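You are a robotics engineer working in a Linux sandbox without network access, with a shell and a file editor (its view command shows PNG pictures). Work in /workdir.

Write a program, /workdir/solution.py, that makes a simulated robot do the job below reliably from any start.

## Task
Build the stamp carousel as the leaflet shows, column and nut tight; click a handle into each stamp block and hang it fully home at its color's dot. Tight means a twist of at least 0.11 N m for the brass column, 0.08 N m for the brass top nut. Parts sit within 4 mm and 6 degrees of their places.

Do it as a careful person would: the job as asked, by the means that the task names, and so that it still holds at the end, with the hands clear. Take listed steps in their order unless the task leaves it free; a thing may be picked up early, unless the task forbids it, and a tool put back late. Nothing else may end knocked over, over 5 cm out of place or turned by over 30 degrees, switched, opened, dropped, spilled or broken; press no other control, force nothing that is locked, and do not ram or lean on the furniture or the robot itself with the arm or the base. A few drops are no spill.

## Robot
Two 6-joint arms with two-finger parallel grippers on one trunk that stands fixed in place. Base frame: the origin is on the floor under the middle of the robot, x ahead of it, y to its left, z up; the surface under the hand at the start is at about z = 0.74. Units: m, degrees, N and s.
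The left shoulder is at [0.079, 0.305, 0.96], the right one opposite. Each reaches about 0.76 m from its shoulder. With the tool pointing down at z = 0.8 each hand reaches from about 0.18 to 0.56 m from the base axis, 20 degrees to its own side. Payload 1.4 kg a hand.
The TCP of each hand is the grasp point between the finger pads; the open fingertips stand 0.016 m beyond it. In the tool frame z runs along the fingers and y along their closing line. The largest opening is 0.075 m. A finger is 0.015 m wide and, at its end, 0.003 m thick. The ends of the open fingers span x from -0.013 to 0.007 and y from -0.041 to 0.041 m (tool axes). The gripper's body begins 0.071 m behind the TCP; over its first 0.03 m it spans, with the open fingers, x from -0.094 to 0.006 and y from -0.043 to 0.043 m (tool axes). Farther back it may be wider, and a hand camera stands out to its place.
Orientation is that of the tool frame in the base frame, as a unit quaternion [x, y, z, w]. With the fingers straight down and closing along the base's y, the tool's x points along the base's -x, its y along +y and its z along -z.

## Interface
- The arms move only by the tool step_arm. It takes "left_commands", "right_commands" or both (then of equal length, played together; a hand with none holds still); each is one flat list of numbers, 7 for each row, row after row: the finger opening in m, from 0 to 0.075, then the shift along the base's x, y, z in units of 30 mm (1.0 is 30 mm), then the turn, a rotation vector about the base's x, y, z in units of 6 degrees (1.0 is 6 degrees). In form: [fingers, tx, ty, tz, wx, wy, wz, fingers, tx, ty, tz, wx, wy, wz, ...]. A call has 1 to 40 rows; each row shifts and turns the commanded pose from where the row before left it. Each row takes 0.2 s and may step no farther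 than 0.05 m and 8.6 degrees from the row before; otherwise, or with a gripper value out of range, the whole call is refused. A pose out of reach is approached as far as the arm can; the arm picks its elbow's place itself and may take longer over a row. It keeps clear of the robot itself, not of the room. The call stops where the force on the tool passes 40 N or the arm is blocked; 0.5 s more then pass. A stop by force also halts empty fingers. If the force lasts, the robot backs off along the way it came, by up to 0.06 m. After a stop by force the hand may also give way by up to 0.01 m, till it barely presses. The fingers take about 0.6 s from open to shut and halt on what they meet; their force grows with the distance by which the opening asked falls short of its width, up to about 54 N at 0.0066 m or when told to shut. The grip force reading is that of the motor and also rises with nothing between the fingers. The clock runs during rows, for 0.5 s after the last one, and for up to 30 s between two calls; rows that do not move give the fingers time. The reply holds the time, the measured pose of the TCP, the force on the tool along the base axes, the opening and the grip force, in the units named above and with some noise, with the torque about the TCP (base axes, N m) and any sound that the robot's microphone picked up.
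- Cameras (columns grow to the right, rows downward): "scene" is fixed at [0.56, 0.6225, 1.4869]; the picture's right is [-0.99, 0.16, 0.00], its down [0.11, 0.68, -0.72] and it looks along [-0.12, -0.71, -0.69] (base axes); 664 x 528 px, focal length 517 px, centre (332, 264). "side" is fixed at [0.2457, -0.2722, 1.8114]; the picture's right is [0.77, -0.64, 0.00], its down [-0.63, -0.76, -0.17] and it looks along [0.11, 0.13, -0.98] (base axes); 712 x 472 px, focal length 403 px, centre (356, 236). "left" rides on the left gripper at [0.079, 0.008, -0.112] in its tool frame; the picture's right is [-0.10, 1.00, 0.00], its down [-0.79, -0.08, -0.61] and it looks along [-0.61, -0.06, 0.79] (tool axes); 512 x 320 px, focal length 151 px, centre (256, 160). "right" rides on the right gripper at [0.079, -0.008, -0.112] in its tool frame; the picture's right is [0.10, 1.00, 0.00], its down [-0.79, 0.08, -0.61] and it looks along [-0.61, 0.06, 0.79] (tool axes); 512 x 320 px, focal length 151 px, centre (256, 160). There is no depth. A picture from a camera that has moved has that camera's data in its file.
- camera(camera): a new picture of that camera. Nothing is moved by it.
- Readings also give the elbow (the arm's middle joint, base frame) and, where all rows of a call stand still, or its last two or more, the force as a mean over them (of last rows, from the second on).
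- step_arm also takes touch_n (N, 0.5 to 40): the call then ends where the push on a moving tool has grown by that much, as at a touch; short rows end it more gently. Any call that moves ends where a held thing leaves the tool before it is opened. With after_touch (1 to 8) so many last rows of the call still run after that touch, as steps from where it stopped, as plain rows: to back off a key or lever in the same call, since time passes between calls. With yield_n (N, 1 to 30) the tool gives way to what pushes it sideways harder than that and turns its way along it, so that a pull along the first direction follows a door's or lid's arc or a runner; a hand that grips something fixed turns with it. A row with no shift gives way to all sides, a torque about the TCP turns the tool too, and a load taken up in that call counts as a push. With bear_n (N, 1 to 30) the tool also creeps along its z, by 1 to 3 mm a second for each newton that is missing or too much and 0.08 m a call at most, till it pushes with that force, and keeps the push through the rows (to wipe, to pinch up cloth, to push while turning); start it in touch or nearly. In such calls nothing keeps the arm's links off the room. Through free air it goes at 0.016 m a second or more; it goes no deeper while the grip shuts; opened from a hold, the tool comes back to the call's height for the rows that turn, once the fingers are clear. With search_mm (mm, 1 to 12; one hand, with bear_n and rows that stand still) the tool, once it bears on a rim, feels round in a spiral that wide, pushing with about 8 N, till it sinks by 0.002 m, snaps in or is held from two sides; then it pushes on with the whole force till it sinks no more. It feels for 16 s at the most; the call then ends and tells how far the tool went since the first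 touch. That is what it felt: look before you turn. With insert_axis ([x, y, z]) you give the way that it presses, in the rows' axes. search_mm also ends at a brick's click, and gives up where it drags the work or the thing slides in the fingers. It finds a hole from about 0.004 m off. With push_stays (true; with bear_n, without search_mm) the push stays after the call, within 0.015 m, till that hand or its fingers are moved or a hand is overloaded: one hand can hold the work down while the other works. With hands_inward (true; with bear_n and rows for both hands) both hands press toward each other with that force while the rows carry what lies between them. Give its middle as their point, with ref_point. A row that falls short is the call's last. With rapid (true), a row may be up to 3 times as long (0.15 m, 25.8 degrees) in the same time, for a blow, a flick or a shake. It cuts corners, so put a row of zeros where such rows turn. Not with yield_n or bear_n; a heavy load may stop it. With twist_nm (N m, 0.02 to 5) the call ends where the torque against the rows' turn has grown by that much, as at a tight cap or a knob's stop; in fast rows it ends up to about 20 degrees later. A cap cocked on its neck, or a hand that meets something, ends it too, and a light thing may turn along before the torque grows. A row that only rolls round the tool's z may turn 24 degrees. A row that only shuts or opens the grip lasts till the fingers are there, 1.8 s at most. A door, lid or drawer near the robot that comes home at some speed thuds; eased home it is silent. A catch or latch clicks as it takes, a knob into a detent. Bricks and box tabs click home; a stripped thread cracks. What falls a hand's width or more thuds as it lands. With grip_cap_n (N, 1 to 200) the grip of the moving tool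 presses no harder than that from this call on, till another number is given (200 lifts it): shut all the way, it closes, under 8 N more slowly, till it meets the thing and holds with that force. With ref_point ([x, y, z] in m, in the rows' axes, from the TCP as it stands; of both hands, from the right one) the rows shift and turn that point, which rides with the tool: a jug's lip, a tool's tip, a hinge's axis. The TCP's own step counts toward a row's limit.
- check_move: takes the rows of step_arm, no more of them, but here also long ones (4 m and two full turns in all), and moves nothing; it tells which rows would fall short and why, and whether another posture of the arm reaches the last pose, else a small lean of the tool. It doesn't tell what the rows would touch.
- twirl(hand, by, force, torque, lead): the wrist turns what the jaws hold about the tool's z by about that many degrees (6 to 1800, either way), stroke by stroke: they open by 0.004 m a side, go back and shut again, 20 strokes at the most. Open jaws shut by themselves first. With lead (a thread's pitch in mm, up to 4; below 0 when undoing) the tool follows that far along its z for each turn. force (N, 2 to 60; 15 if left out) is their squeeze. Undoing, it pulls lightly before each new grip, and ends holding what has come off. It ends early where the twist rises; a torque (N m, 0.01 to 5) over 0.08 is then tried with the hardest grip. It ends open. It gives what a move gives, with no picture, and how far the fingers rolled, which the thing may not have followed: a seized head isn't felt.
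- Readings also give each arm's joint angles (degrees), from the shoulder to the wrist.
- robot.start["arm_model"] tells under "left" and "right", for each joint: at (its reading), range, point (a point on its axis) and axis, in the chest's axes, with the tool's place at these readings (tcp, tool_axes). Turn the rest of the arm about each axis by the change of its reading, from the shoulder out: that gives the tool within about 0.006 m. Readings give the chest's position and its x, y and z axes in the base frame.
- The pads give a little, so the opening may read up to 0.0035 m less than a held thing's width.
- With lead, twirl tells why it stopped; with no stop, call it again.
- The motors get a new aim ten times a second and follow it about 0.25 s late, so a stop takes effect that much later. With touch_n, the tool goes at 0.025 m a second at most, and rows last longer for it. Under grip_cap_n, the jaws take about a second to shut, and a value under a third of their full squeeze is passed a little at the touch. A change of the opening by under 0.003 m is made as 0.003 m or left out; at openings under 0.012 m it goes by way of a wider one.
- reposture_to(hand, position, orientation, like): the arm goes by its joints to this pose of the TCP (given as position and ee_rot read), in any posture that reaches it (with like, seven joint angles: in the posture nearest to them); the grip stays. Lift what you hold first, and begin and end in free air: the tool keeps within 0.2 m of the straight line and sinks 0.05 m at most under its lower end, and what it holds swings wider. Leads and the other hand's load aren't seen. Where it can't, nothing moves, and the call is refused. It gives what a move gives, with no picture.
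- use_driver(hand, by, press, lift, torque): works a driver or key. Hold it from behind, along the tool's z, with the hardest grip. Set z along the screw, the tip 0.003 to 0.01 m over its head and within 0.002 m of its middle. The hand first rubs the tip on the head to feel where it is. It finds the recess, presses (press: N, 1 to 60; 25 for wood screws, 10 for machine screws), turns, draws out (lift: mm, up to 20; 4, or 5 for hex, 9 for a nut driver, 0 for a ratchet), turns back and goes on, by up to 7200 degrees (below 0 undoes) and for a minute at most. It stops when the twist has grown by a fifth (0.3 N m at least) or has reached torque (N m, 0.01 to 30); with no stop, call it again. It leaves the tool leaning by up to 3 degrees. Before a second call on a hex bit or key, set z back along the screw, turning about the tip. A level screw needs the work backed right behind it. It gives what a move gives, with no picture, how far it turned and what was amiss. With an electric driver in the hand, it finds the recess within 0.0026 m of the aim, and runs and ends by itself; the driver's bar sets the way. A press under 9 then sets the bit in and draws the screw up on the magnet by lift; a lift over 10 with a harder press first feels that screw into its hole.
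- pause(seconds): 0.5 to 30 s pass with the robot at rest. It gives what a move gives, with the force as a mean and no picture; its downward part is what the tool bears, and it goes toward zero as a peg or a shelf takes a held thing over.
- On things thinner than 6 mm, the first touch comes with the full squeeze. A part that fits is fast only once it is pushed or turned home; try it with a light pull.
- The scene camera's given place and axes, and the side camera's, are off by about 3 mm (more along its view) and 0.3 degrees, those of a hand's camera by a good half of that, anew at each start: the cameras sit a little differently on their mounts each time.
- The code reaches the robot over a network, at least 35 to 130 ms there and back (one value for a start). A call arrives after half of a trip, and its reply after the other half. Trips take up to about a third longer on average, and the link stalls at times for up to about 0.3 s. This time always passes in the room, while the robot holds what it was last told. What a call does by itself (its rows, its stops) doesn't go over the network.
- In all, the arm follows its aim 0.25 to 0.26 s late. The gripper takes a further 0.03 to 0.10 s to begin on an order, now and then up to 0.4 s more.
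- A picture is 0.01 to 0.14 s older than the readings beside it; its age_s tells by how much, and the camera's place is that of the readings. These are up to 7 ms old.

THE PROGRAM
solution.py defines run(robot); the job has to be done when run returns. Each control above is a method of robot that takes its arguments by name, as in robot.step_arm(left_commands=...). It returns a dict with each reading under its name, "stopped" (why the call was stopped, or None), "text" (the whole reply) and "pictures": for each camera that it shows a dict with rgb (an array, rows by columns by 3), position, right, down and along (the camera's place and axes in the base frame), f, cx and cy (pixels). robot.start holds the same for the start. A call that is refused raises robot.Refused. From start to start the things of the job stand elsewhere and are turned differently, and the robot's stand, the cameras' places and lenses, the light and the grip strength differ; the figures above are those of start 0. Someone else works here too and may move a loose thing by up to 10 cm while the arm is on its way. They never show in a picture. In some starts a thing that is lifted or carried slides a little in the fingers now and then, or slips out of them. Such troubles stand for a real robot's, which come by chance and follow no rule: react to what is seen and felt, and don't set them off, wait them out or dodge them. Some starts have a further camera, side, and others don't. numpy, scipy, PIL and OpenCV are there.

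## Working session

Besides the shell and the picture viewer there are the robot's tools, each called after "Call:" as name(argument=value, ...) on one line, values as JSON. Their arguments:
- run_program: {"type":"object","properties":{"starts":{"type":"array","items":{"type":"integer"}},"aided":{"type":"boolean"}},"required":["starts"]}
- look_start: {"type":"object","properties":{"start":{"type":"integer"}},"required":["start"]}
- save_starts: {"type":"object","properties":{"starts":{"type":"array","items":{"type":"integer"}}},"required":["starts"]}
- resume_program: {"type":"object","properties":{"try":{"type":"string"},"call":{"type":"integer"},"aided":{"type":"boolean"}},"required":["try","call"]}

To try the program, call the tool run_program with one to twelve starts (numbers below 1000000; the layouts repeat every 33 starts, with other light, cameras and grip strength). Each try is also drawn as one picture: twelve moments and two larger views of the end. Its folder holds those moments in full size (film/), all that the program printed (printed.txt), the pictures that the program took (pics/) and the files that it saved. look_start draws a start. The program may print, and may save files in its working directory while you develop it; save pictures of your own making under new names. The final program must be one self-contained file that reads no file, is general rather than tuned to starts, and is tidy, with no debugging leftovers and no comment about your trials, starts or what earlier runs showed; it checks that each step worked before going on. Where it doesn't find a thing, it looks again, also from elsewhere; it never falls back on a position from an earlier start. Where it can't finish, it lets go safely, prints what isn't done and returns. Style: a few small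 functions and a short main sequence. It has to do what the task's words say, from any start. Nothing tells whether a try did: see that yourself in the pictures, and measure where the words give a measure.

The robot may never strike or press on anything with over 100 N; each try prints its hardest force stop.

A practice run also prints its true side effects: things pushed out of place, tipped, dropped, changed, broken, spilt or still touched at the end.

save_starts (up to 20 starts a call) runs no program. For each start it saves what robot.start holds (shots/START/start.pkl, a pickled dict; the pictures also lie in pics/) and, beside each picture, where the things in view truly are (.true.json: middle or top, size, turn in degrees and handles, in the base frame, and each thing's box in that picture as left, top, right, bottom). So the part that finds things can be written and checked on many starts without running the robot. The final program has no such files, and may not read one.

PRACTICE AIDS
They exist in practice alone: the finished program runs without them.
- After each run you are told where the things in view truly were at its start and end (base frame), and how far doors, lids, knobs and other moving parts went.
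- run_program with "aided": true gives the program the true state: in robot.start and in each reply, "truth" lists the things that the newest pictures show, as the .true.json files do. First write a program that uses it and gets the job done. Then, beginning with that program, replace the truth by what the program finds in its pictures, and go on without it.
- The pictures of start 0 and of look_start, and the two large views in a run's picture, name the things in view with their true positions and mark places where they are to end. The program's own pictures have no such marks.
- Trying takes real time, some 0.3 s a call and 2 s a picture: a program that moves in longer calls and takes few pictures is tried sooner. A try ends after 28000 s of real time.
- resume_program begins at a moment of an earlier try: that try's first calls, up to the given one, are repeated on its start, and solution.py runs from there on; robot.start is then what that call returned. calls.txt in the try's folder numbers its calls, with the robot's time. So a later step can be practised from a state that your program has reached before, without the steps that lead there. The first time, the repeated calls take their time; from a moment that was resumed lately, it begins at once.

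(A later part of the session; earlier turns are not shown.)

```bash
cd /workdir && cat src/20_arm.py src/30_shapes.py
```

```text
# ---------------------------------------------------------------- moving an arm

SLACK = np.radians([[0.2, 0.25, 0.42, 0.24, 0.35, 0.3], [0, 0.04, 0, 0, 0, 0]])     # half dead band, and more per N m
STIFFNESS = np.array([80.0, 80.0, 80.0, 10.0, 10.0, 10.0])      # N m per radian


def eased(count):
    """Shares of a way for rows that start and end gently."""
    speeds = np.minimum(np.minimum(np.arange(count), np.arange(count)[::-1]) + 1, 4)
    return np.cumsum(speeds) / speeds.sum()


def body_gap(tools):
    """How far fingertips, camera, gripper and wrist stay from where the robot keeps them off its plate and shoulders."""
    points = carry(tools, np.array([[0, 0, 0.01], [0.09, 0, -0.12], [-0.09, 0, -0.07], [-0.044, 0, -0.2]]))
    plate = norm(np.maximum(points[..., ::2] - [0.14, 0.84], 0)) - 0.06
    shoulders = norm(np.maximum(np.abs(np.abs(points) - [0.06, 0.3, 0.5]) - [0, 0, 0.5], 0)) - 0.08
    return np.min([plate, shoulders, points[..., 0] - 0.05], (0, -1))


class Arm:
    """Moves one hand by its true pose, making up for the joints' friction and give."""

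    def __init__(self, rig, name):
        self.rig, self.name = rig, name
        self.sign = 1 if name == 'left' else -1
        self.chain = Chain(rig.robot.start['arm_model'][name], np.array(rig.robot.start['chest position']))
        self.side = np.zeros(6)         # where the motors' aim stands within the dead bands
        self.push = np.zeros(3)         # the force that the hand is to exert
        self.fix = np.eye(4)            # what the model missed in the last picture, in tool axes
        self.opening = OPEN
        self.load = self.hold = None        # the part in the hand, and how it is held
        self.mishaps = []       # poses at which something went wrong
        self.home = frame([0.22, 0.35 * self.sign, 0.95], attitude(0))
        self.read(rig.robot.start)

    @property
    def other(self):
        return self.rig.arms[self.sign > 0]

    def read(self, reply):
        q = np.radians(reply[self.name + '_joint angles'])[JOINTS]
        p, R, points, axes = self.chain.frames(q)
        read = Rotation.from_quat(reply[self.name + '_ee_rot']).as_matrix()
        J = np.r_[15 * np.cross(axes, p - points).T, axes.T, np.eye(6)]
        miss = np.r_[15 * (reply[self.name + '_position'] - p), rotvec(read @ R.T), np.zeros(6)]
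        self.q = q + np.linalg.lstsq(J, miss, rcond=None)[0]        # both readings are rounded
        self.width = reply[self.name + '_grip_width']
        self.force = np.array(reply[self.name + '_ft_force'])
        self.torque = np.array(reply[self.name + '_ft_torque'])

    def pose(self, q=None):
        return self.rig.calibration.pose(self, self.q if q is None else q) @ self.fix

    def parked(self):
        return norm(spot(self.pose()) - spot(self.home)) < 0.03

    def links(self, tool):
        return self.chain.solve(frame(-self.rig.calibration.base(self)) @ tool @ inverse(self.fix))

    def joints(self, tool):
        """Motor angles that bring the hand truly to a pose."""
        q = links = self.links(tool)
        if np.isnan(links).any():
            raise Trouble(f'the {self.name} hand cannot reach {np.round(spot(tool), 3)}')
        for _ in range(2):
            q = links - self.rig.calibration.bend(self, q)
        return q

    def room(self, tools):
        """How many degrees the joints stay from their limits, from a straight elbow and from the body at these poses."""
        links = self.links(tools)
        q = links - self.rig.calibration.bend(self, WORKING)
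        room = np.minimum(q - self.chain.limits[0], self.chain.limits[1] - q).min(-1)
        elbow = np.degrees(np.minimum(links, self.chain.solve(tools))[..., 2])
        return np.nan_to_num(np.min([np.degrees(room), (elbow - 22) / 2.5, 500 * body_gap(tools)], 0), nan=-90)

    def straight(self, goal, step=0.02):
        """Motor angles along a straight line to a pose."""
        start, turns = self.pose(), np.degrees(np.abs(self.joints(goal) - self.q)) / [2, 1.5, 2, 3, 4, 5]
        change = difference(goal, start)
        return [self.joints(nudged(start, change * share)) for share in eased(int(max(norm(change[:3]) / step, *turns)) + 2)]

    def slack(self, q):
        return SLACK[0] + SLACK[1] * np.abs(self.chain.load(q))

    def aim(self, q):
        """The commanded pose that holds the arm at q against friction and the push."""
        p, _, points, axes = self.chain.frames(q)
        return self.chain.pose(q + self.side * self.slack(q) + np.cross(axes, p - points) @ self.push / STIFFNESS)

    def rows(self, path, push=None):
        """Rows of step_arm for a path of motor angles, along which the push changes evenly."""
        rows, before, aim = [], self.q, self.aim(self.q)
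        for q, force in zip(path, np.linspace(self.push, self.push if push is None else push, len(path) + 1)[1:]):
            self.side, self.push = np.clip(self.side + (q - before) / np.radians(0.12), -1, 1), force
            change = difference(self.aim(q), aim)
            shift, twist = change[:3], np.degrees(change[3:])
            count = int(max(norm(shift) / 0.049, norm(twist) / 8.5)) + 1
            rows += [[self.opening, *(shift / 0.03 / count), *(twist / 6 / count)]] * count
            before, aim = q, nudged(aim, change)
        return rows

    def play(self, rows, **options):
        """Runs rows; returns why they were stopped, or None."""
        for first in range(0, len(rows), 40):
            commands = [float(x) for x in np.ravel(rows[first:first + 40])]
            reply = self.rig.call('step_arm', **{self.name + '_commands': commands}, **options)
            if reply['stopped'] or 'out of reach' in reply['text']:
                self.side = np.zeros(6)
                return reply['stopped'] or 'out of reach'
        return None

    def follow(self, path, push=None):
        stopped = self.play(self.rows(path, push))
        if stopped:
            raise Trouble(f'the {self.name} arm stopped: {stopped}')
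        self.side = np.clip(self.side + (path[-1] - self.q) / self.slack(self.q), -1, 1)

    def line(self, goal, step=0.02):
        self.follow(self.straight(goal, step))

    def press(self, push):
        """Changes the force that the hand exerts, staying where it is."""
        if norm(push - self.push):
            self.follow([self.q] * (int(norm(push - self.push) / 2) + 1), push)

    def settle(self, goal, within, tip, along):
        """Nudges a point of the hand until it is that near its goal across a direction, and within 2 mm along it.
        Returns False where something is in the way."""
        asked, target = np.zeros(3), carry(goal, tip[None])[0]
        start = carry(self.pose(), tip[None])[0]
        for count in range(10):
            at = carry(self.pose(), tip[None])[0]
            if norm(asked - (at - start)) > 0.025 or norm(self.force + self.push) > 15:
                self.line(frame(at - start - asked) @ self.pose())
                return norm(target - at) < 0.007
            _, _, points, axes = self.chain.frames(self.q)
            moves, miss, across = np.cross(axes, at - points), target - at, np.eye(3) - np.outer(along, along)
            if norm(miss) > 0.006 or norm(difference(goal, self.pose())[3:]) > np.radians(2.5 + count / 4):
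                asked += miss
                self.line(goal, 0.005)
                continue
            if abs(miss @ along) > 0.002 * (1 + count / 8):
                steps = [np.linalg.pinv(moves.T * np.isin(range(6), (big, 3, 4)), 0.1) @ miss for big in (1, 2)]
                step = min(steps, key=lambda step: norm(step @ moves - miss) + 0.05 * norm(step))
            elif norm(across @ miss) > within * (1 + count / 8):
                step = np.linalg.pinv(across @ moves.T * np.isin(range(6), (3, 4)), 0.3) @ miss     # the wrist sticks least
            else:
                break
            asked += step @ moves
            self.follow([self.q + step / 2, self.q + step])
        return True

    def grip(self, opening, force=200):
        self.opening = opening
        self.play([[opening, 0, 0, 0, 0, 0, 0]], grip_cap_n=force)

    def look(self):
        """A picture of the hand's camera with its true pose."""
        view = View(self.rig.robot.camera(camera=self.name)['pictures'][self.name])
        change = self.rig.calibration.place_hand(self, view)
        model = self.rig.calibration.pose(self, self.q)
        self.fix = np.eye(4) if change is None else inverse(model) @ nudged(model, change)
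        return self.rig.mask_hands(view)


class Rig:
    """The robot with its two arms and their calibration, and what it knows of the table and the parts."""

    def __init__(self, robot):
        self.robot = robot
        self.arms = self.left, self.right = Arm(self, 'left'), Arm(self, 'right')
        self.calibration = Calibration({arm.name: arm.chain for arm in self.arms})
        self.table = self.builder = self.site = None
        self.parts, self.heard = [], ''
        self.stock = ['foot', 'column', 'wheel', 'nut'] + [f'{colour} block' for colour in COLOURS] + ['handle'] * 6

    def call(self, control, **arguments):
        try:
            reply = getattr(self.robot, control)(**arguments)
        except self.robot.Refused as refusal:
            raise Trouble(f'{control} was refused: {refusal}')
        for arm in self.arms:
            arm.read(reply)
        self.heard += ' '.join(line for line in reply['text'].split('\n') if line.startswith('heard'))
        return reply

    def mask_hands(self, view):
        for arm in self.arms:
            for piece in hand(arm.width).pieces:
                view.cover(view.clear, carry(arm.pose(), piece))
        view.clear = cv2.erode(view.clear, np.ones((3, 3)))
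        return view

    def scene(self):
        view = View(self.robot.camera(camera='scene')['pictures']['scene'])
        if self.calibration.grain is None:
            self.calibration.grain = Grain(view)
        else:
            self.calibration.grain.add(view)
        self.calibration.place_scene(view)
        return self.mask_hands(view)


# ---------------------------------------------------------------- shapes of the parts and the hands

class Shape:
    """A turned solid, in mm.  Its profile runs from the bottom's middle outward and up, as (height, radius);
    a word in it names the material from there on.  Its rests are the ways that it may lie about, as the
    height of its middle over the table and the tilt of its axis; dots are (material, middle, radius)."""

    def __init__(self, profile, middle, rests, dots=()):
        corners, self.materials = [], []
        for entry in profile:
            if isinstance(entry, str):
                material = entry
            else:
                corners.append(entry)
                self.materials.append(material)
        self.corners, self.middle, self.rests, self.dots = np.array(corners) / 1000, middle / 1000, rests, dots
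        self.height, self.radius = self.corners.max(0)
        self.material = self.materials[np.searchsorted(self.corners[:, 0] >= self.middle, True) - 1]
        self.table = self.distances()
        self.surface = self.skin(min(0.008, self.radius / 3))[0]
        self.probes = self.spread_probes()

    def distances(self):
        """Signed distance to the surface, on a grid of millimetres over height and radius."""
        s, r = np.meshgrid(np.arange(-0.04, self.height + 0.04, 0.001), np.arange(0, self.radius + 0.04, 0.001))
        grid, sides = np.dstack([s, r])[:, :, None] - self.corners[:-1], np.diff(self.corners, axis=0)
        share = np.clip((grid * sides).sum(-1) / (sides ** 2).sum(-1), 0, 1)
        distance = norm(grid - share[..., None] * sides).min(-1)
        outline = np.float32(self.corners * 1000)
        inside = [cv2.pointPolygonTest(outline, (a * 1000, b * 1000 + 0.01), False) > 0 for a, b in zip(s.flat, r.flat)]
        return np.where(np.reshape(inside, s.shape), -distance, distance).astype(np.float32)

    def gap(self, local):
        """Distance from points in the shape's own axes to its surface, up to 4 cm."""
        cells = np.stack([local[..., 2] + 0.04, norm(local[..., :2])], -1) * 1000
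        return lookup(self.table, cells, 0.04)

    def skin(self, spacing):
        """Points on the surface with their normals and materials."""
        points, normals, materials = [], [], []
        for a, b, material in zip(self.corners, self.corners[1:], self.materials):
            count = int(norm(b - a) / spacing) + 1
            for s, r in a + np.outer((np.arange(count) + 0.5) / count, b - a):
                around = circle(int(2 * np.pi * r / spacing) + 3)
                points.append(around * r + UP * s)
                normals.append(unit(around * (b - a)[0] - UP * (b - a)[1]))
                materials += [material] * len(around)
        return np.vstack(points), np.vstack(normals), np.array(materials)

    def spread_probes(self):
        """Points just under the surface by material, and points just off it with their normals."""
        points, normals, materials = self.skin(0.003)
        odds = (0.3 + norm(normals[:, :2])) / np.maximum(norm(points[:, :2]), 0.004) ** 1.5      # slim lengths tell its direction
        order = np.argsort(RANDOM.exponential(1 / odds if self.material == 'walnut' else 1 + 0 * odds))
        points, normals, materials = points[order], normals[order], materials[order]
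        inside = [(material, middle + circle(3) * radius / 3, 0.25) for material, middle, radius in self.dots]
        for material in sorted(set(materials) - {'dark'} | {self.material}):
            importance = 1.0 if material == self.material else 0.25
            pick = np.flatnonzero(materials == material)[:int(70 * importance)]
            inside.append((material, points[pick] - 0.002 * normals[pick], importance))
        pick = np.flatnonzero(self.gap(points + 0.006 * normals) > 0.005)[:140]
        halo, normals = points[pick] + 0.006 * normals[pick], normals[pick]
        if self.radius > 0.05:
            halo, normals = circle(30) * (self.radius + 0.012), np.zeros((30, 3))
        return inside, halo, normals

    def edges(self, eye):
        """Points of the outline as seen from an eye in the shape's own axes: place, tangent, outward, material."""
        found, sides = [], unit(np.diff(self.corners, axis=0))
        spacing = max(0.0015, self.radius / 12)
        for a, b, (ds, dr), material in zip(self.corners, self.corners[1:], sides, self.materials):
            count = int(norm(b - a) / spacing)
            for s, r in a + np.outer((np.arange(count) + 0.5) / max(count, 1), b - a):
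                graze = (r * ds + dr * (eye[2] - s)) / (ds * norm(eye[:2]) + 1e-9)
                if abs(graze) < 1:
                    for out in level(bearing(eye) + np.degrees(np.arccos(graze)) * np.array([1, -1])):
                        found.append((out * r + UP * s, out * dr + UP * ds, out * ds - UP * dr, material))
        for i, (s, r) in enumerate(self.corners[1:-1]):
            for out in circle(int(2 * np.pi * r / spacing) + 1):
                point, normals = out * r + UP * s, [out * ds - UP * dr for ds, dr in sides[i:i + 2]]
                facing = [normal @ (eye - point) > 0 for normal in normals]
                if facing[0] != facing[1]:
                    found.append((point, np.cross(UP, out), sum(normals), self.materials[i + facing[1]]))
                elif facing[0] and self.materials[i] != self.materials[i + 1]:
                    found.append((point, np.cross(UP, out), out * sides[i, 1] + UP * sides[i, 0], self.materials[i]))
        for material, middle, radius in self.dots:
            found += [(middle + out * radius, np.cross(UP, out), out, material) for out in circle(20)]
        points, tangents, outward, materials = map(np.array, zip(*found))
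        rays = points[:, None] + unit(eye - points)[:, None] * np.geomspace(0.002, 0.13, 70)[:, None]
        seen = self.gap(rays).min(1) > -0.0005
        return points[seen], tangents[seen], outward[seen], materials[seen]

    def hulls(self):
        """Convex pieces that make up the solid."""
        rings = [circle(16) * r + UP * s for s, r in self.corners]
        return [np.vstack(pair) for pair in zip(rings, rings[1:])]


def block(colour):
    return ['dark', (0, 0), (0, 17), colour, (2.5, 17), (2.5, 19), (20, 19), (21, 18), 'dark']


def handle(tip):
    grip = [(13, 8), (16, 5), (37.5, 5), (38.5, 11.3), (45, 12.3), (52, 11.8), (57, 8.5), (59, 4), (59, 0)]
    return ['brass', (tip + 9, 8), 'walnut'] + [(tip + height, radius) for height, radius in grip]


SLOT = {colour: -60 * i for i, colour in enumerate(COLOURS)}       # bearings on the wheel
SHAPES = {
    'foot': Shape(['dark', (0, 0), (0, 62), (5, 62), (7, 59), (18, 19), (20, 17), (20, 3.6), (30, 3.6), (30, 0)], 6, [(6, 0)]),
    'wheel': Shape(['dark', (0, 0), (0, 76), (4, 76), (4, 13), (22, 13), (22, 4.3), (12, 4.3), (12, 0)], 3, [(3, 0)],
                   [(colour, level(SLOT[colour]) * 0.0313 + UP * 0.0043, 0.0077) for colour in COLOURS]),
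    **{f'{colour} stamp': Shape(block(colour) + handle(12), 11, [(11, 0), (17.5, 97)]) for colour in COLOURS},
    **{f'{colour} block': Shape(block(colour) + [(21, 4), (12, 4), (12, 0)], 11, [(11, 0), (19, 90)]) for colour in COLOURS},
    'column': Shape(['brass', (0, 0), (0, 15), (3, 15), (12, 9), (76, 8.5), (81, 12.5), (84, 12.5), (84, 4), (108, 4),
                     (108, 2.7), (117, 2.7), (117, 0)], 42, [(14, 91.5), (42, 0)]),
    'nut': Shape(['brass', (0, 0), (0, 9), (4, 9), (7, 13), (18, 13), (22, 7.5), (24, 0)], 12, [(12, 0), (13, 90)]),
    'handle': Shape(['walnut', (0, 0), (0, 3.6), 'brass', (8.5, 3.8)] + handle(0), 47,
                    [(12.3, 90), (36, 45), (52, 0), (12.3, 82), (47, 0), (12, 180), (12.3, 101), (27.3, 90)]),
    'knob': Shape(['walnut', (49.5, 0)] + handle(12)[-7:], 59, [])}


class Part:
    """A part with its pose: on the table, in a hand, or built into the carousel."""

    def __init__(self, kind, pose):
        self.kind, self.shape, self.mount = kind, SHAPES[kind], pose
        self.holder, self.score, self.turned = None, 1.0, 0.0
        self.built = self.sure = False      # let go of in the carousel, and seen to be right there
        self.missed = False     # a hand went for it, or tried to fit it, in vain

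    @property
    def pose(self):
        return self.holder.pose() @ self.mount if self.holder else self.mount

    @pose.setter
    def pose(self, pose):
        self.mount = inverse(self.holder.pose()) @ pose if self.holder else pose

    @property
    def middle(self):
        return spot(self.pose, self.shape.middle)

    @property
    def surface(self):
        return carry(self.pose, self.shape.surface)

    def pass_to(self, arm):
        """Notes that a hand, or none, holds the part from now on."""
        pose = self.pose
        if self.holder:
            self.holder.load = None
        if arm:
            arm.load = self
        self.holder = arm
        self.pose = pose


def slab(*levels):
    """Corners of a convex piece of the hand, from levels (z, least x, most x, least y, most y) in mm."""
    return np.array([[x, y, z] for z, *box in levels for x in box[:2] for y in box[2:]]) / 1000


FINGER = [slab((17.5, -12, 4, 0, 3), (-2, -29, 5, 0, 9)),
          slab((-2, -29, 5, 0, 9), (-25, -55, 5, 0, 17), (-55, -85, 5, 0, 26), (-66, -85, 6, 0, 29))]
BODY = [slab((-61, -94, 6, -43, 43), (-85, -94, 6, -43, 43)),
        slab((-85, -75, -13, -31, 31), (-200, -75, -13, -31, 31))]
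CAMERA_AND_WRIST = [slab((-106, 0, 99, -25, 25), (-135, 0, 99, -25, 25)),
                    slab((-130, -90, 0, -45, 45), (-275, -90, 0, -45, 45))]
PAD = np.array([-0.004, 0.0, 0.008])        # the middle of the finger pads


class Hand:
    """The solid of a hand in its tool axes."""

    def __init__(self, opening):
        self.pieces = [(piece + [0, opening / 2, 0]) * [1, side, 1] for piece in FINGER for side in (1, -1)] + BODY
        hulls = [ConvexHull(piece) for piece in self.pieces + CAMERA_AND_WRIST]
        self.planes = [np.unique(hull.equations.round(5), axis=0) for hull in hulls]
        edges = [pair for hull in hulls for pair in hull.points[hull.simplices[:, :2]]]
        self.corners = np.vstack([hull.points for hull in hulls])
        points = [np.linspace(a, b, int(norm(b - a) / 0.012) + 2) for a, b in edges] + [self.corners]
        self.surface = np.unique(np.vstack(points).round(4), axis=0)

    def gap(self, local):
        """Roughly the distance from points to the hand, up to 4 cm."""
        gaps = np.full(local.shape[:-1], 0.04)
        near = (np.abs(local - [0, 0, -0.13]) < [0.14, 0.11, 0.19]).all(-1)
        gaps[near] = np.min([(planes[:, :3] @ local[near].T + planes[:, 3:]).max(0) for planes in self.planes], 0)
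        return np.minimum(gaps, 0.04)


@lru_cache(maxsize=None)
def whole_millimetre_hand(millimetres):
    return Hand(millimetres / 1000)


def hand(opening):
    return whole_millimetre_hand(round(opening * 1000))
```

```bash
cd /workdir && cat src/40_vision.py src/60_plan.py
```

```text
# ---------------------------------------------------------------- finding and measuring parts

GRID, CELL = Grain.grid([0.15, -0.9], [0.95, 0.8])[::2, ::2], 2 * Grain.CELL


def climb(score, size, rounds=5, count=250):
    """The x, in standard deviations of its prior, for which a log likelihood is highest."""
    mean, covariance = np.zeros(size), np.eye(size)
    for _ in range(rounds):
        x = mean + RANDOM.standard_normal((count, size)) @ np.linalg.cholesky(covariance).T * 1.3
        best = x[np.argsort(norm(x) ** 2 / 2 - score(x))[:count // 10]]
        mean, covariance = best.mean(0), np.cov(best.T) + 0.04 * covariance
    return mean


def blot(view, mask, part):
    for hull in part.shape.hulls():
        view.cover(mask, carry(part.pose, hull))


def sights(views, points, others=()):
    """The best views of some points, each with a mask of what neither hands nor other parts hide, and a weight."""
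    found, centre = [], points.mean(0)
    for view in views:
        depth, mask = (centre - view.eye) @ view.axes[:, 2], view.clear.copy()
        rays = points[:, None] + unit(view.eye - points)[:, None] * np.arange(0.006, 0.2, 0.003)[:, None]
        for other in others:
            if norm(other.middle - centre) < 0.3 and other.shape.gap(carry(inverse(other.pose), rays)).min() < 0:
                blot(view, mask, other)
        weight, clear = min(view.f / depth / 800, 1.0), lookup(mask, view.project(points)).mean()
        if depth > 0.03 and clear > 0.02:
            found.append((weight * clear, (view, mask, weight)))
    return [entry for _, entry in sorted(found, key=lambda entry: -entry[0])[:4]]


def sample(part):
    """Some points of a part's surface, clear of its two ends."""
    points = part.shape.surface[np.abs(part.shape.surface[:, 2] / part.shape.height - 0.55) < 0.44]
    return carry(part.pose, points[::len(points) // 60 + 1])


def agreement(shape, poses, masked):
    """How well the pictures' colours bear out these poses: near 1 for the true one."""
    inside, halo, normals = shape.probes
    total = np.zeros(len(poses))
    for material, points, importance in inside + [(shape.material, halo, -0.6)]:
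        points, have, seen = carry(poses, points), 0.0, 0.02
        for view, mask, weight in masked:
            pixels = view.project(points)
            weights = weight * lookup(mask, pixels)
            if importance < 0:
                gaze = unit(spot(poses[0]) - view.eye) @ poses[:, :3, :3]
                weights = weights * np.exp(-(gaze @ normals.T / 0.3) ** 2)
            have, seen = have + (weights * view.share(material, pixels)).mean(1), seen + weights.mean(1)
        total = total + importance * have / seen
    return total / sum(importance for _, _, importance in inside)


def edge_strengths(shape, pose, view, mask):
    """For each point of the outline: how edge-like the picture is across it, and how a change of pose moves it."""
    points, tangents, outward, materials = shape.edges(carry(inverse(pose), view.eye[None])[0])
    points, R = carry(pose, points), pose[:3, :3]
    pixels = view.project(points)
    slopes = (view.project(points[:, None] + 1e-4 * np.eye(3)) - pixels[:, None]) / 1e-4
    normals = unit(np.einsum('ni,nij->nj', tangents @ R.T, slopes))[:, ::-1] * [1, -1]
    pull = np.einsum('nij,nj->ni', slopes, normals)
    sign = np.sign((pull * (outward @ R.T)).sum(1))[:, None]
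    lines = pixels[:, None] + (normals * sign)[:, None] * np.arange(-20, 21)[:, None] / 2
    tones = lookup(blur(view.tones, 0.6), lines) * [2.2, 2.0, 1.0]
    step = norm(tones[:, 5:-3] - tones[:, 3:-5])
    own = np.zeros(lines.shape[:2])
    for material in set(materials):
        own[materials == material] = view.share(material, lines[materials == material])
    own = (own[:, :-2] + own[:, 1:-1] + own[:, 2:]) / 3
    strength = step / (step + 0.2) * (0.25 + own[:, :-6] * (1 - own[:, 6:]))
    seen = lookup(mask, lines[:, 16:25]).min(1) > 0.5
    moves = np.c_[pull, np.cross(points - spot(pose, shape.middle), pull)] * sign
    return np.float32(strength[seen]), moves[seen]


def fit(shape, pose, masked, freedom):
    """Fits a pose to the pictures.  The rows of freedom are its likely shifts and turns about its middle."""
    moved = lambda x: nudged(pose, x @ freedom, shape.middle)
    x = climb(lambda x: 150 * agreement(shape, moved(x), masked), len(freedom), 3, 150)
    for scale in (0.5, 0.25):
        found = [edge_strengths(shape, moved(x), view, mask) for view, mask, _ in masked]
        if sum(len(strength) for strength, _ in found) < 12:
            return pose, 0.0
        strength, moves = map(np.concatenate, zip(*found))
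        likely = np.log(0.06 + strength)

        def score(step):
            across = np.clip(16 + 2 * step * scale @ freedom @ moves.T, 0, 32)
            cells = np.dstack([across, np.broadcast_to(np.arange(len(moves)), across.shape)])
            return 0.5 * lookup(likely, cells).sum(1) + (norm(step) ** 2 - norm(x + step * scale) ** 2) / 2
        x = x + scale * climb(score, len(freedom), 6)
    return moved(x), agreement(shape, moved(x)[None], masked)[0]


def resting(shape, shift=0.003):
    """The freedom of a part that lies or stands on something."""
    tilt = 0.07 if shape is SHAPES['handle'] else 0.005
    return np.diag([shift, shift, 0.0005, tilt, tilt, 0.08])


def material_map(views, grid, material):
    """The share of a material at points, over the views that show them."""
    have, seen = 0.0, 0.1
    for view in views:
        pixels = view.project(grid)
        weights = lookup(view.clear, pixels) * np.clip(view.f / norm(grid - view.eye) / 800, 0, 1)
        have, seen = have + weights * view.share(material, pixels), seen + weights
    return np.float32(have / seen)


def peaks(shape, views, allowed, height, count):
    """Places where the middle of such a shape may be."""
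    grid = GRID + UP * height / 1000
    share, sigma = material_map(views, grid, shape.material), 0.45 * shape.radius / CELL
    blob = (blur(share, sigma) - 0.7 * blur(share, 2.5 * sigma)) * allowed
    tops = (blob == cv2.dilate(blob, np.ones((7, 7)))) & (blob > 0.08)
    return grid[tops][np.argsort(-blob[tops])[:count]]


def unlikely(rig, shape, poses):
    """What speaks against poses in which a part floats over the table and the rack, or sinks into anything."""
    local = shape.surface[::len(shape.surface) // 100 + 1]
    points = carry(poses, local)
    support = np.minimum(points[..., 2] - TABLE, rig.table.rack_gap(points))
    misfit = np.maximum(support.min(1), -support[:, norm(local[:, :2]) > 0.004].min(1))       # pegs go in holes
    near = [part for part in rig.parts if norm(part.middle - spot(poses[0])) < 0.2]
    overlap = np.max([0 * misfit] + [-part.shape.gap(carry(inverse(part.pose), points)).min(1) for part in near], 0)
    return 30 * np.maximum(misfit - 0.003, 0) + 50 * np.maximum(overlap - 0.002, 0)


def guess(rig, shape, masked, place, rest):
    """The best pose of a shape that rests in a given way near a place, and its merit."""
    long, merit = shape.height > 0.1, lambda poses: agreement(shape, poses, masked) - unlikely(rig, shape, poses)
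    count = 500 if shape.dots or long else 150 if rest[1] % 180 else 40
    spread, best = 0.02 if long else 0.003 + shape.radius / 15, (-9.0, None)
    for scale in (1.0, 0.5, 1.0, 1.0) if long else (1.0, 0.5):
        middles = place + RANDOM.normal(0, spread * scale, (count, 3)) * [1, 1, 0]
        poses = frame(middles) @ spin(RANDOM.uniform(0, 360, count)) @ pitch(rest[1]) @ frame(-UP * shape.middle)
        start = poses[merit(poses).argmax()]
        moved = lambda x: nudged(start, x @ np.diag([spread / 2, spread / 2, 0, 0, 0, 0.15])[[0, 1, 5]], shape.middle)
        pose = moved(climb(lambda x: 150 * merit(moved(x)), 3, 3, 50))
        best = max(best, (merit(pose[None])[0], pose), key=lambda entry: entry[0])
        place = spot(best[1], shape.middle)
        if best[0] < 0.12:
            break
    return best


def parts(rig, kind):
    return [part for part in rig.parts if part.kind == kind]


def missing(rig, kind):
    return rig.stock.count(kind) - len(parts(rig, kind))


def search(rig, kind, views, least):
    """Adds the missing parts of a kind that the pictures bear out so well, and blots them out of the pictures."""
    shape, likely = SHAPES[kind], []
    for rank, rest in enumerate(shape.rests):
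        for place in peaks(shape, views, rig.table.top, rest[0], missing(rig, kind) + 3):
            merit, pose = guess(rig, shape, sights(views, place + circle(8) * shape.radius), place, rest)
            likely.append((merit - rank * (0.015 if kind == 'handle' else 0.2), pose))
    for merit, pose in sorted(likely, key=lambda entry: -entry[0]):
        part = Part(kind, pose)
        if merit > 0.1 and missing(rig, kind) and unlikely(rig, shape, pose[None]) < 0.2:
            part.pose, part.score = fit(shape, pose, sights(views, sample(part)), resting(shape))
            if part.score - unlikely(rig, shape, part.pose[None]) > least:
                rig.parts.append(part)
                for view in views:
                    blot(view, view.clear, part)


# ---------------------------------------------------------------- choosing holds

ROLLS = spin(np.arange(0, 360, 15))
BACK = frame(-UP * 0.05)        # from where a hand closes in along its fingers
LIFT = UP * 0.04
FROM_ABOVE, ACROSS = (0, 10, 20, 30, 40, 47, 53, -15, -30), (90, 75, 60, 45, 40, 105, 120, 135, 142, -90, -75, -60, -45, -38, -105, -120)

# Where parts are held, in mm: from and to which height, how wide they are there, and the tilts of the hand.
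KNOB, NECK, FERRULE = (41, 53, 24.6, FROM_ABOVE + ACROSS), (17, 26, 10, ACROSS), (8.5, 13, 16, ACROSS)
STATIONS = {
    'foot': [(22, 30, 7.2, FROM_ABOVE)], 'wheel': [(8, 22, 26, FROM_ABOVE)], 'nut': [(7, 18, 26, FROM_ABOVE + ACROSS)],
    'block': [(6, 20, 38, FROM_ABOVE + ACROSS)], 'column': [(94, 108, 8, FROM_ABOVE), (30, 44, 17.6, ACROSS), (60, 74, 17.2, ACROSS)],
    'handle': [KNOB, NECK, FERRULE], 'stamp': [(53, 65, 24.6, FROM_ABOVE + ACROSS), (6, 20, 38, ACROSS)]}


class Hold:
    """A way to hold a part: its axis lies between the pads, tilted from the fingers' direction."""

    def __init__(self, station, tilt, place, margin):
        low, high, self.width = np.array(station[:3]) / 1000
        self.tilt, self.height, self.opening = tilt, (low + high) / 2, min(self.width + 2 * margin, OPEN)
        self.force = 12 if high - low < 0.006 else 200      # a narrow rim topples under a hard squeeze
        self.mount = frame(place) @ pitch(180 + tilt) @ frame(-UP * self.height)
        x, _, z = carry(self.mount, UP * np.linspace(low, high, 9)[:, None]).T
        depth = np.min([0.0175 - z, 0.004 - x, 0.75 * (x + 0.012) + 0.66 * (0.0175 - z)], 0)
        self.cost = 6 * (1 - np.clip(depth / 0.006, 0, 1).mean()) + 40 * norm(place - PAD) + 0.008 / margin


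@lru_cache(maxsize=None)
def holds(kind):
    """The holds in which the fingers meet nothing of the part but its station, the best first."""
    shape, found = SHAPES[kind], []
    for station in STATIONS[kind.split()[-1]]:
        margins = (0.008, 0.004) if kind == 'handle' else (0.01,)
        for tilt, x, z, margin in product(station[3], (-0.001, -0.004, -0.008), (0.005, 0.008, 0.011, 0.014), margins):
            hold = Hold(station, tilt, np.array([x, 0, z]), margin)
            hold.cost += 1000 * max(0.0035 - shape.gap(carry(inverse(hold.mount), hand(hold.opening).surface)).min(), 0)
            if hand(hold.width + 0.002).gap(carry(hold.mount, shape.surface)).min() > 0:
                found.append(hold)
    found.sort(key=lambda hold: hold.cost)
    return [hold for hold in found if hold.cost < max(6.2, found[0].cost + 2.5)]


class Goal:
    """Poses that a part may take, each at a cost; the way that it comes there from; who may bring it, how tilted."""

    def __init__(self, poses, way=LIFT, costs=0.0, arms=None, tilt=180):
        self.poses, self.way, self.costs, self.arms, self.tilt = poses, way, costs, arms, tilt


def where(part):
    """The goal of taking a part up from where it is."""
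    return Goal(part.pose @ spin(bearing(part.pose[2, :3])) @ ROLLS)


def strain(arm, tools, way):
    """The cost of working at these poses: leaning, near the end of a joint's range, or just as it went wrong before."""
    room = np.min([arm.room(poses) for poses in (tools, tools @ BACK, frame(way) @ tools)], 0)
    lean = angle(axis(tools), -UP)
    askew = angle(-tools[..., :3, 0] * [1, 1, 0], (spot(tools) - arm.chain.root) * [1, 1, 0])
    cramped = (np.maximum(15 - room, 0) / 8) ** 2 + 2.5 * np.maximum(4 - room, 0)
    again = sum((norm(spot(tools) - spot(pose)) < 0.07) & (norm(tools[..., :3, :3] - pose[:3, :3]).max(-1) < 0.5) for pose in arm.mishaps)
    return np.where(room > 0.5, cramped + (lean / 35) ** 2 + (askew / 120) ** 2 + 1.5 * again, np.inf)


def crowding(gap):
    return np.inf if gap < -0.001 else (max(0.009 - gap, 0) / 0.004) ** 2 + 4000 * max(0.0015 - gap, 0)


def cheapest(bounds, extra, limit=np.inf):
    """The least of bounds[i] + extra(i, how much it may be) under a limit, and its i."""
    best = limit, None
    for i in np.argsort(bounds):
        if bounds[i] >= best[0] - 0.2:
            break
        cost = bounds[i] + extra(i, best[0] - bounds[i])
        if cost < best[0]:
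            best = cost, i
    return best if best[1] is not None else (np.inf, None)


def work_clearance(arm, opening, tool, way, cloud):
    poses = np.array([tool, tool @ frame(spot(BACK) / 2), tool @ BACK, frame(way / 2) @ tool, frame(way) @ tool])
    return clearance(arm.rig, hand(opening), poses, cloud[norm(cloud - spot(tool, -0.1)) < 0.27]).min()


def best_tool(arm, mount, opening, goal, cloud, limit=np.inf):
    """The cost and pose of the hand that has a part at its goal in the easiest way."""
    tools = goal.poses @ inverse(mount)
    above = carry(tools, hand(opening).corners)[..., 2].min(-1) > TABLE
    bounds = np.full(len(tools), np.inf)
    if above.any():
        bounds[above] = strain(arm, tools[above], goal.way)
    cost, i = cheapest(bounds + goal.costs, lambda i, _: crowding(work_clearance(arm, opening, tools[i], goal.way, cloud)), limit)
    return cost, None if i is None else tools[i]


def tool_for(arm, part, mount, opening, goal):
    tool = best_tool(arm, mount, opening, goal, others_than(arm.rig, part))[1]
    if tool is None:
        raise Trouble(f'the {arm.name} hand has no room to work with the {part.kind}')
    return tool


def best_hold(arm, part, goals, choice, limit):
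    """The cost and hold with which an arm best has a part at all these goals."""
    choice = [hold for hold in choice if all(abs(hold.tilt) <= goal.tilt for goal in goals)]
    if not choice or any(arm not in (goal.arms or arm.rig.arms) for goal in goals):
        return np.inf, None
    cloud = others_than(arm.rig, part)
    tools = goals[0].poses @ inverse(np.array([hold.mount for hold in choice]))[:, None]
    least = strain(arm, tools, goals[0].way).min(1) + sum(np.min(goal.costs) for goal in goals)

    def extra(i, spare):
        total = -least[i]
        for goal in goals:
            if total < spare:
                total += best_tool(arm, choice[i].mount, choice[i].opening, goal, cloud, spare - total)[0]
        return total
    cost, i = cheapest([hold.cost for hold in choice] + least, extra, limit)
    return cost, None if i is None else choice[i]


def route(rig, part, goal):
    """The cheapest way for a part to its goal: its cost, and the arms with their holds in turn."""
    choice, best = holds(part.kind), (30.0, [])
    for arm in sorted(rig.arms, key=lambda arm: norm(part.middle - arm.chain.root)):
        cost, hold = best_hold(arm, part, [where(part), goal], choice, best[0])
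        if hold:
            best = cost, [(arm, hold)]
    low = [hold for hold in choice if hold.height < 0.4 * part.shape.height and abs(hold.tilt) > 55]
    high = [hold for hold in choice if hold.height > 0.75 * part.shape.height and abs(hold.tilt) < 25]
    for arm in rig.arms if low and high else ():
        first, giving = best_hold(arm, part, [where(part)], low, best[0])
        second, taking = best_hold(arm.other, part, [goal], high, best[0] - first)
        if taking and giving:
            best = first + second, [(arm, giving), (arm.other, taking)]
    return best


def meeting(part, hold):
    """Poses for the hand that holds a part and for the other one to take it over, low above the table."""
    giver, taker, count = part.holder, part.holder.other, 20000
    places = RANDOM.uniform([0.25, -0.3, TABLE + 0.04], [0.6, 0.3, TABLE + 0.22], (count, 3))
    poses = frame(places, Rotation.random(count, random_state=RANDOM).as_matrix()) @ frame(-UP * part.shape.middle)
    gives = poses @ inverse(part.mount)
    takes = poses @ spin(RANDOM.uniform(0, 360, count)) @ inverse(hold.mount)
    risk = 15 * (places[:, 2] - TABLE) + 30 * np.maximum(0.12 - on_map(giver.rig.table.edge, places, 0.0), 0)
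    cloud = others_than(giver.rig, part)
    giving = hand(giver.width + 0.02)

    def extra(i, _):
        room = min(work_clearance(giver, giver.width + 0.02, gives[i], 0 * UP, cloud),
                   work_clearance(taker, hold.opening, takes[i], 0 * UP, cloud),
                   clearance(giver.rig, part.shape, poses[i], cloud))
        between = work_clearance(taker, hold.opening, takes[i], 0 * UP, carry(gives[i], giving.surface))
        return crowding(room / 3) + crowding(between / 1.5)
    i = cheapest(strain(giver, gives, 0 * UP) + strain(taker, takes, 0 * UP) + risk, extra)[1]
    if i is None:
        raise Trouble('the hands find no place to meet')
    return gives[i], takes[i]


def free_places(rig, part, dislike):
    """The goal of resting a part on bare table, at places that are disliked the least."""
    places = GRID[::2, ::2].reshape(-1, 3)
    size = max(part.shape.radius, part.shape.height * 0.7 * (part.shape.rests[0][1] > 0))
    spare = free_room(rig, places, part) - size
    if rig.site is not None and part.kind != 'foot':
        spare = np.minimum(spare, norm(places - rig.site) - SITE_ROOM - 0.01)
    costs = np.where(spare > 0.008, dislike(places) + 40 * np.maximum(0.04 - spare, 0), np.inf)
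    best = np.argsort(costs)[RANDOM.integers(0, 1 + RANDOM.integers(0, 250, 240))]
    makeshift = (np.arange(240) % 4 == 0) * (len(part.shape.rests) > 1)
    height, tilt = np.array(part.shape.rests)[makeshift * 1].T
    poses = frame(places[best] + np.outer(height / 1000, UP)) @ spin(RANDOM.uniform(0, 360, 240)) @ pitch(tilt)
    poses = poses @ ROLLS[RANDOM.integers(0, 24, 240)] @ frame(-UP * part.shape.middle)
    return Goal(poses, costs=costs[best] - min(costs.min(), 99) + 12 * makeshift)


def remoteness(arms, places):
    """How awkward places are for these arms."""
    spans = np.array([norm((places - arm.chain.root)[..., :2]) for arm in arms])
    return (np.maximum(spans - 0.43, 0) ** 2 + np.maximum(0.3 - spans, 0) ** 2).sum(0) / 0.06 ** 2


def detour(rig, part, goal, arms):
    """The cost of getting a part to its goal by way of a place handy for these arms, the route there, and that place."""
    nearer = free_places(rig, part, partial(remoteness, arms))
    (cost, steps), before = route(rig, part, nearer), part.pose
    if not steps:
        return np.inf, [], None
    arm, hold = steps[-1]
    part.pose = tool_for(arm, part, hold.mount, hold.opening, nearer) @ hold.mount
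    onward, nearer, part.pose = route(rig, part, goal)[0], where(part), before
    return cost + onward, steps, nearer
```

```bash
cd /workdir && grep -n "FAILED\|TROUBLE\|=====" runs/033_start14/notes.txt | cut -c1-190 | head -80
```

```text
1:===== look over the table call 0 t 0.0
4:===== stand the foot in a free place call 22 t 36.1
15:===== screw the column on call 41 t 89.1
24:  #43 meas column sc 0.02 d[0.0 0.0 0.0] r0.0 at [696.8 -186.0 754.6] true-[0.3 0.7 -1.1] tilt 91.6/91 FAILED
25:TROUBLE the column is not where it should be
37:  #65 meas green block sc 0.49 d[0.0 0.0 0.0] r0.0 at [464.8 -17.4 741.3] true-[-1.2 1.6 1.8] tilt 0.1/0 FAILED
38:  #65 meas handle sc 0.41 d[0.0 0.0 0.0] r0.0 at [391.2 -410.5 745.5] true-[-1.0 0.1 0.9] tilt 1.1/0 FAILED
40:  #65 meas handle sc 0.49 d[0.0 0.0 0.0] r0.0 at [446.9 -410.4 745.7] true-[-1.1 0.3 1.2] tilt 1.3/0 FAILED
49:  #67 meas column sc 0.00 d[0.0 0.0 0.0] r0.0 at [696.5 -186.8 754.0] true-[-0.0 -0.2 -1.8] tilt 91.7/91 FAILED
50:TROUBLE the column is not where it should be
65:  #89 meas handle sc 0.46 d[0.0 0.0 0.0] r0.0 at [391.5 -410.1 745.3] true-[-0.5 0.5 0.8] tilt 1.1/0 FAILED
74:  #91 meas column sc 0.07 d[0.0 0.0 0.0] r0.0 at [696.8 -185.5 755.0] true-[0.4 1.4 -0.6] tilt 91.6/91 FAILED
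75:TROUBLE the column is not where it should be
89:  #113 meas handle sc 0.47 d[0.0 0.0 0.0] r0.0 at [447.2 -408.2 746.6] true-[-1.2 2.3 2.1] tilt 1.2/0 FAILED
90:  #113 meas handle sc 0.42 d[0.0 0.0 0.0] r0.0 at [390.9 -409.5 745.9] true-[-1.2 0.2 1.4] tilt 0.5/0 FAILED
99:  #115 meas column sc 0.07 d[0.0 0.0 0.0] r0.0 at [696.9 -185.7 754.3] true-[-0.3 -0.6 -1.2] tilt 91.5/91 FAILED
100:TROUBLE the column is not where it should be
112:  #137 meas handle sc 0.47 d[0.0 0.0 0.0] r0.0 at [580.6 -349.8 752.1] true-[-1.5 -1.4 0.2] tilt 90.0/90 FAILED
124:  #139 meas column sc -0.01 d[0.0 0.0 0.0] r0.0 at [697.2 -185.2 754.9] true-[0.5 1.0 -1.0] tilt 91.8/91 FAILED
125:TROUBLE the column is not where it should be
139:  #161 meas handle sc 0.49 d[0.0 0.0 0.0] r0.0 at [447.2 -410.3 745.6] true-[-0.9 0.1 1.1] tilt 0.7/0 FAILED
140:  #161 meas handle sc 0.49 d[0.0 0.0 0.0] r0.0 at [582.1 -350.3 748.1] true-[-0.7 -1.0 -1.6] tilt 85.5/90 FAILED
149:  #163 meas column sc 0.01 d[0.0 0.0 0.0] r0.0 at [696.8 -186.7 754.0] true-[-0.2 -1.0 -1.5] tilt 91.5/91 FAILED
150:TROUBLE the column is not where it should be
163:  #185 meas handle sc 0.43 d[0.0 0.0 0.0] r0.0 at [390.7 -411.5 745.6] true-[-1.0 -0.2 1.1] tilt 2.6/0 FAILED
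165:  #185 meas handle sc 0.46 d[0.0 0.0 0.0] r0.0 at [447.0 -412.2 745.2] true-[-0.7 -1.0 0.6] tilt 2.4/0 FAILED
176:  #196 meas column sc 0.12 d[0.0 0.0 0.0] r0.0 in hand [-1.7 0.0 15.4] a[ 0.72 -0.   -0.7 ] true-[-0.3 -0.2 -0.3] tilt 90.3/90 FAILED
178:  #198 meas column sc 0.13 d[0.0 0.0 0.0] r0.0 in hand [-1.7 0.0 15.4] a[ 0.72 -0.   -0.7 ] true-[-0.1 1.8 0.5] tilt 91.4/91 FAILED
179:  #205 meas column sc 0.05 d[0.0 0.0 0.0] r0.0 at [615.0 -16.9 755.1] true-[-0.9 3.1 0.6] tilt 91.5/91 FAILED
180:TROUBLE the column is not where it should be
193:  #227 meas handle sc 0.49 d[0.0 0.0 0.0] r0.0 at [580.4 -349.5 752.6] true-[-1.5 -1.3 0.3] tilt 90.7/90 FAILED
196:  #227 meas handle sc 0.44 d[0.0 0.0 0.0] r0.0 at [391.1 -410.7 745.5] true-[-0.9 0.2 1.0] tilt 1.7/0 FAILED
206:  #257 meas column sc 0.49 d[0.0 0.0 0.0] r0.0 in hand [-4.4 0.0 4.6] a[-0.01 -0.   -1.  ] true-[-0.5 -2.2 -0.1] tilt 0.6/1 FAILED
224:  #321 meas foot sc -0.06 d[0.0 0.0 0.0] r0.0 at [407.2 -132.4 739.9] true-[0.2 0.6 -0.1] tilt 0.0/0 FAILED
226:===== put the wheel on call 321 t 784.4
237:TROUBLE the right arm stopped: stopped in row 6 (right hand): the held thing left the tool; the commanded pose is now the measured one
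239:  #357 meas wheel sc 0.05 d[0.0 0.0 0.0] r0.0 at [689.0 -527.8 786.4] true-[6.8 -2.9 46.4] tilt 1.0/0 FAILED
250:  #357 meas handle sc 0.47 d[0.0 0.0 0.0] r0.0 at [446.9 -410.3 745.5] true-[-0.9 -0.2 1.0] tilt 0.5/0 FAILED
251:  #357 meas handle sc 0.49 d[0.0 0.0 0.0] r0.0 at [580.3 -348.7 753.0] true-[-1.6 -0.6 0.7] tilt 90.7/90 FAILED
278:===== screw the nut on call 402 t 946.0
318:===== click a handle into the orange block call 537 t 1231.7
331:  #553 meas handle sc 0.39 d[0.0 0.0 0.0] r0.0 in hand [-3.9 0.2 4.4] a[-1.   -0.01 -0.02] true-[-0.2 0.6 7.7] tilt 50.1/54 FAILED
334:  #567 meas handle sc 0.37 d[0.0 0.0 0.0] r0.0 in hand [-3.9 0.0 2.5] a[ 0.01  0.   -1.  ] true-[-1.2 0.1 6.3] tilt 1.0/4 FAILED
340:===== hang the orange stamp call 580 t 1322.7
354:===== click a handle into the red block call 605 t 1359.4
380:  #640 meas handle sc 0.06 d[0.0 0.0 0.0] r0.0 in hand [-4.8 0.3 4.9] a[-0.07  0.01 -1.  ] true-[-0.6 0.7 5.0] tilt 0.7/1 FAILED
383:TROUBLE (practice: recovery from a failed seat)
394:  #671 meas handle sc 0.49 d[0.0 0.0 0.0] r0.0 at [391.2 -410.9 745.8] true-[-0.7 0.0 1.3] tilt 1.7/0 FAILED
395:  #671 meas handle sc 0.44 d[0.0 0.0 0.0] r0.0 at [580.8 -349.5 752.7] true-[-1.3 -1.0 0.6] tilt 90.1/90 FAILED
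407:TROUBLE the right arm stopped: stopped in row 8 (right hand): the held thing left the tool; the commanded pose is now the measured one
417:  #702 meas handle sc 0.02 d[0.0 0.0 0.0] r0.0 at [418.7 -254.9 868.1] true-[-4.7 12.5 146.5] tilt 4.8/82 FAILED
418:  #702 meas handle sc 0.30 d[0.0 0.0 0.0] r0.0 at [580.8 -349.8 751.6] true-[-1.5 -1.3 -0.1] tilt 89.2/90 FAILED
430:  #716 meas handle sc 0.08 d[0.0 0.0 0.0] r0.0 in hand [-4.0 0.1 7.7] a[1.   0.   0.01] true-[0.4 1.7 2.2] tilt 56.8/57 FAILED
431:  #719 meas handle sc 0.05 d[0.0 0.0 0.0] r0.0 in hand [-4.0 0.1 7.7] a[1.   0.   0.01] true-[0.4 1.8 2.2] tilt 56.8/57 FAILED
433:  #729 meas handle sc 0.51 d[0.0 0.0 0.0] r0.0 in hand [-5.1 0.0 2.9] a[ 0.  0. -1.] true-[0.8 1.1 3.6] tilt 0.4/1 FAILED
443:===== hang the red stamp call 774 t 1709.2
446:  #777 meas red stamp sc -0.00 d[0.0 0.0 0.0] r0.0 at [335.1 21.1 740.0] true-[2.1 -1.9 0.5] tilt 0.0/0 FAILED
447:TROUBLE the red stamp is not where it should be
455:  #799 meas handle sc 0.49 d[0.0 0.0 0.0] r0.0 at [414.4 -295.3 747.8] true-[0.2 1.3 -0.2] tilt 84.3/82 FAILED
462:  #813 meas red stamp sc 0.55 d[0.0 0.0 0.0] r0.0 in hand [-3.0 0.4 12.3] a[ 0.04  0.01 -1.  ] true-[3.1 0.8 -1.9] tilt 1.3/2 FAILED
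464:  #817 meas red stamp sc 0.56 d[0.0 0.0 0.0] r0.0 in hand [-3.0 0.4 12.3] a[ 0.04  0.01 -1.  ] true-[2.8 1.2 -1.9] tilt 0.4/2 FAILED
470:===== click a handle into the purple block call 826 t 1833.8
490:  #849 meas handle sc 0.01 d[0.0 0.0 0.0] r0.0 at [580.4 -348.7 753.2] true-[42.4 53.5 1.5] tilt 91.2/82 FAILED
491:TROUBLE the handle is not where it should be
494:  #871 meas purple block sc 0.39 d[0.0 0.0 0.0] r0.0 at [333.9 13.3 739.9] true-[-0.1 1.3 0.4] tilt 0.0/0 FAILED
499:  #871 meas handle sc 0.47 d[0.0 0.0 0.0] r0.0 at [415.0 -296.0 746.0] true-[-0.3 0.6 -0.9] tilt 82.1/82 FAILED
508:TROUBLE the right hand missed its hold
515:  #900 meas handle sc 0.47 d[0.0 0.0 0.0] r0.0 at [522.8 -396.1 746.9] true-[-1.5 -1.5 -0.5] tilt 83.1/82 FAILED
527:  #914 meas handle sc 0.10 d[0.0 0.0 0.0] r0.0 in hand [-5.7 0.2 9.8] a[ 1.  0. -0.] true-[1.6 -1.3 3.1] tilt 64.2/70 FAILED
528:  #917 meas handle sc 0.08 d[0.0 0.0 0.0] r0.0 in hand [-5.7 0.2 9.8] a[ 1.  0. -0.] true-[1.5 -1.3 3.9] tilt 64.2/70 FAILED
540:===== hang the purple stamp call 978 t 2142.9
543:  #981 meas purple stamp sc 0.03 d[0.0 0.0 0.0] r0.0 at [331.5 15.2 740.0] true-[0.5 2.2 0.5] tilt 0.0/0 FAILED
544:TROUBLE the purple stamp is not where it should be
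565:===== click a handle into the blue block call 1031 t 2270.4
573:  #1039 meas handle sc 0.58 d[0.0 0.0 0.0] r0.0 in hand [-7.3 0.0 9.2] a[ 1.  0. -0.] true-[1.3 -2.3 -1.6] tilt 81.2/85 FAILED
575:  #1043 meas handle sc 0.16 d[0.0 0.0 0.0] r0.0 in hand [-7.3 0.0 9.2] a[ 1.  0. -0.] true-[2.8 1.2 1.3] tilt 64.5/71 FAILED
576:  #1046 meas handle sc 0.14 d[0.0 0.0 0.0] r0.0 in hand [-7.3 0.0 9.2] a[ 1.  0. -0.] true-[2.7 1.2 2.1] tilt 64.5/71 FAILED
578:  #1057 meas handle sc 0.51 d[0.0 0.0 0.0] r0.0 in hand [-3.5 0.0 5.3] a[-0.01  0.   -1.  ] true-[-1.3 0.1 3.0] tilt 0.5/6 FAILED
586:===== hang the blue stamp call 1088 t 2370.2
591:  #1103 meas blue stamp sc 0.09 d[0.0 0.0 0.0] r0.0 in hand [-2.4 0.0 8.6] a[-0.01  0.   -1.  ] true-[-4.6 5.7 0.4] tilt 0.7/1 FAILED
```

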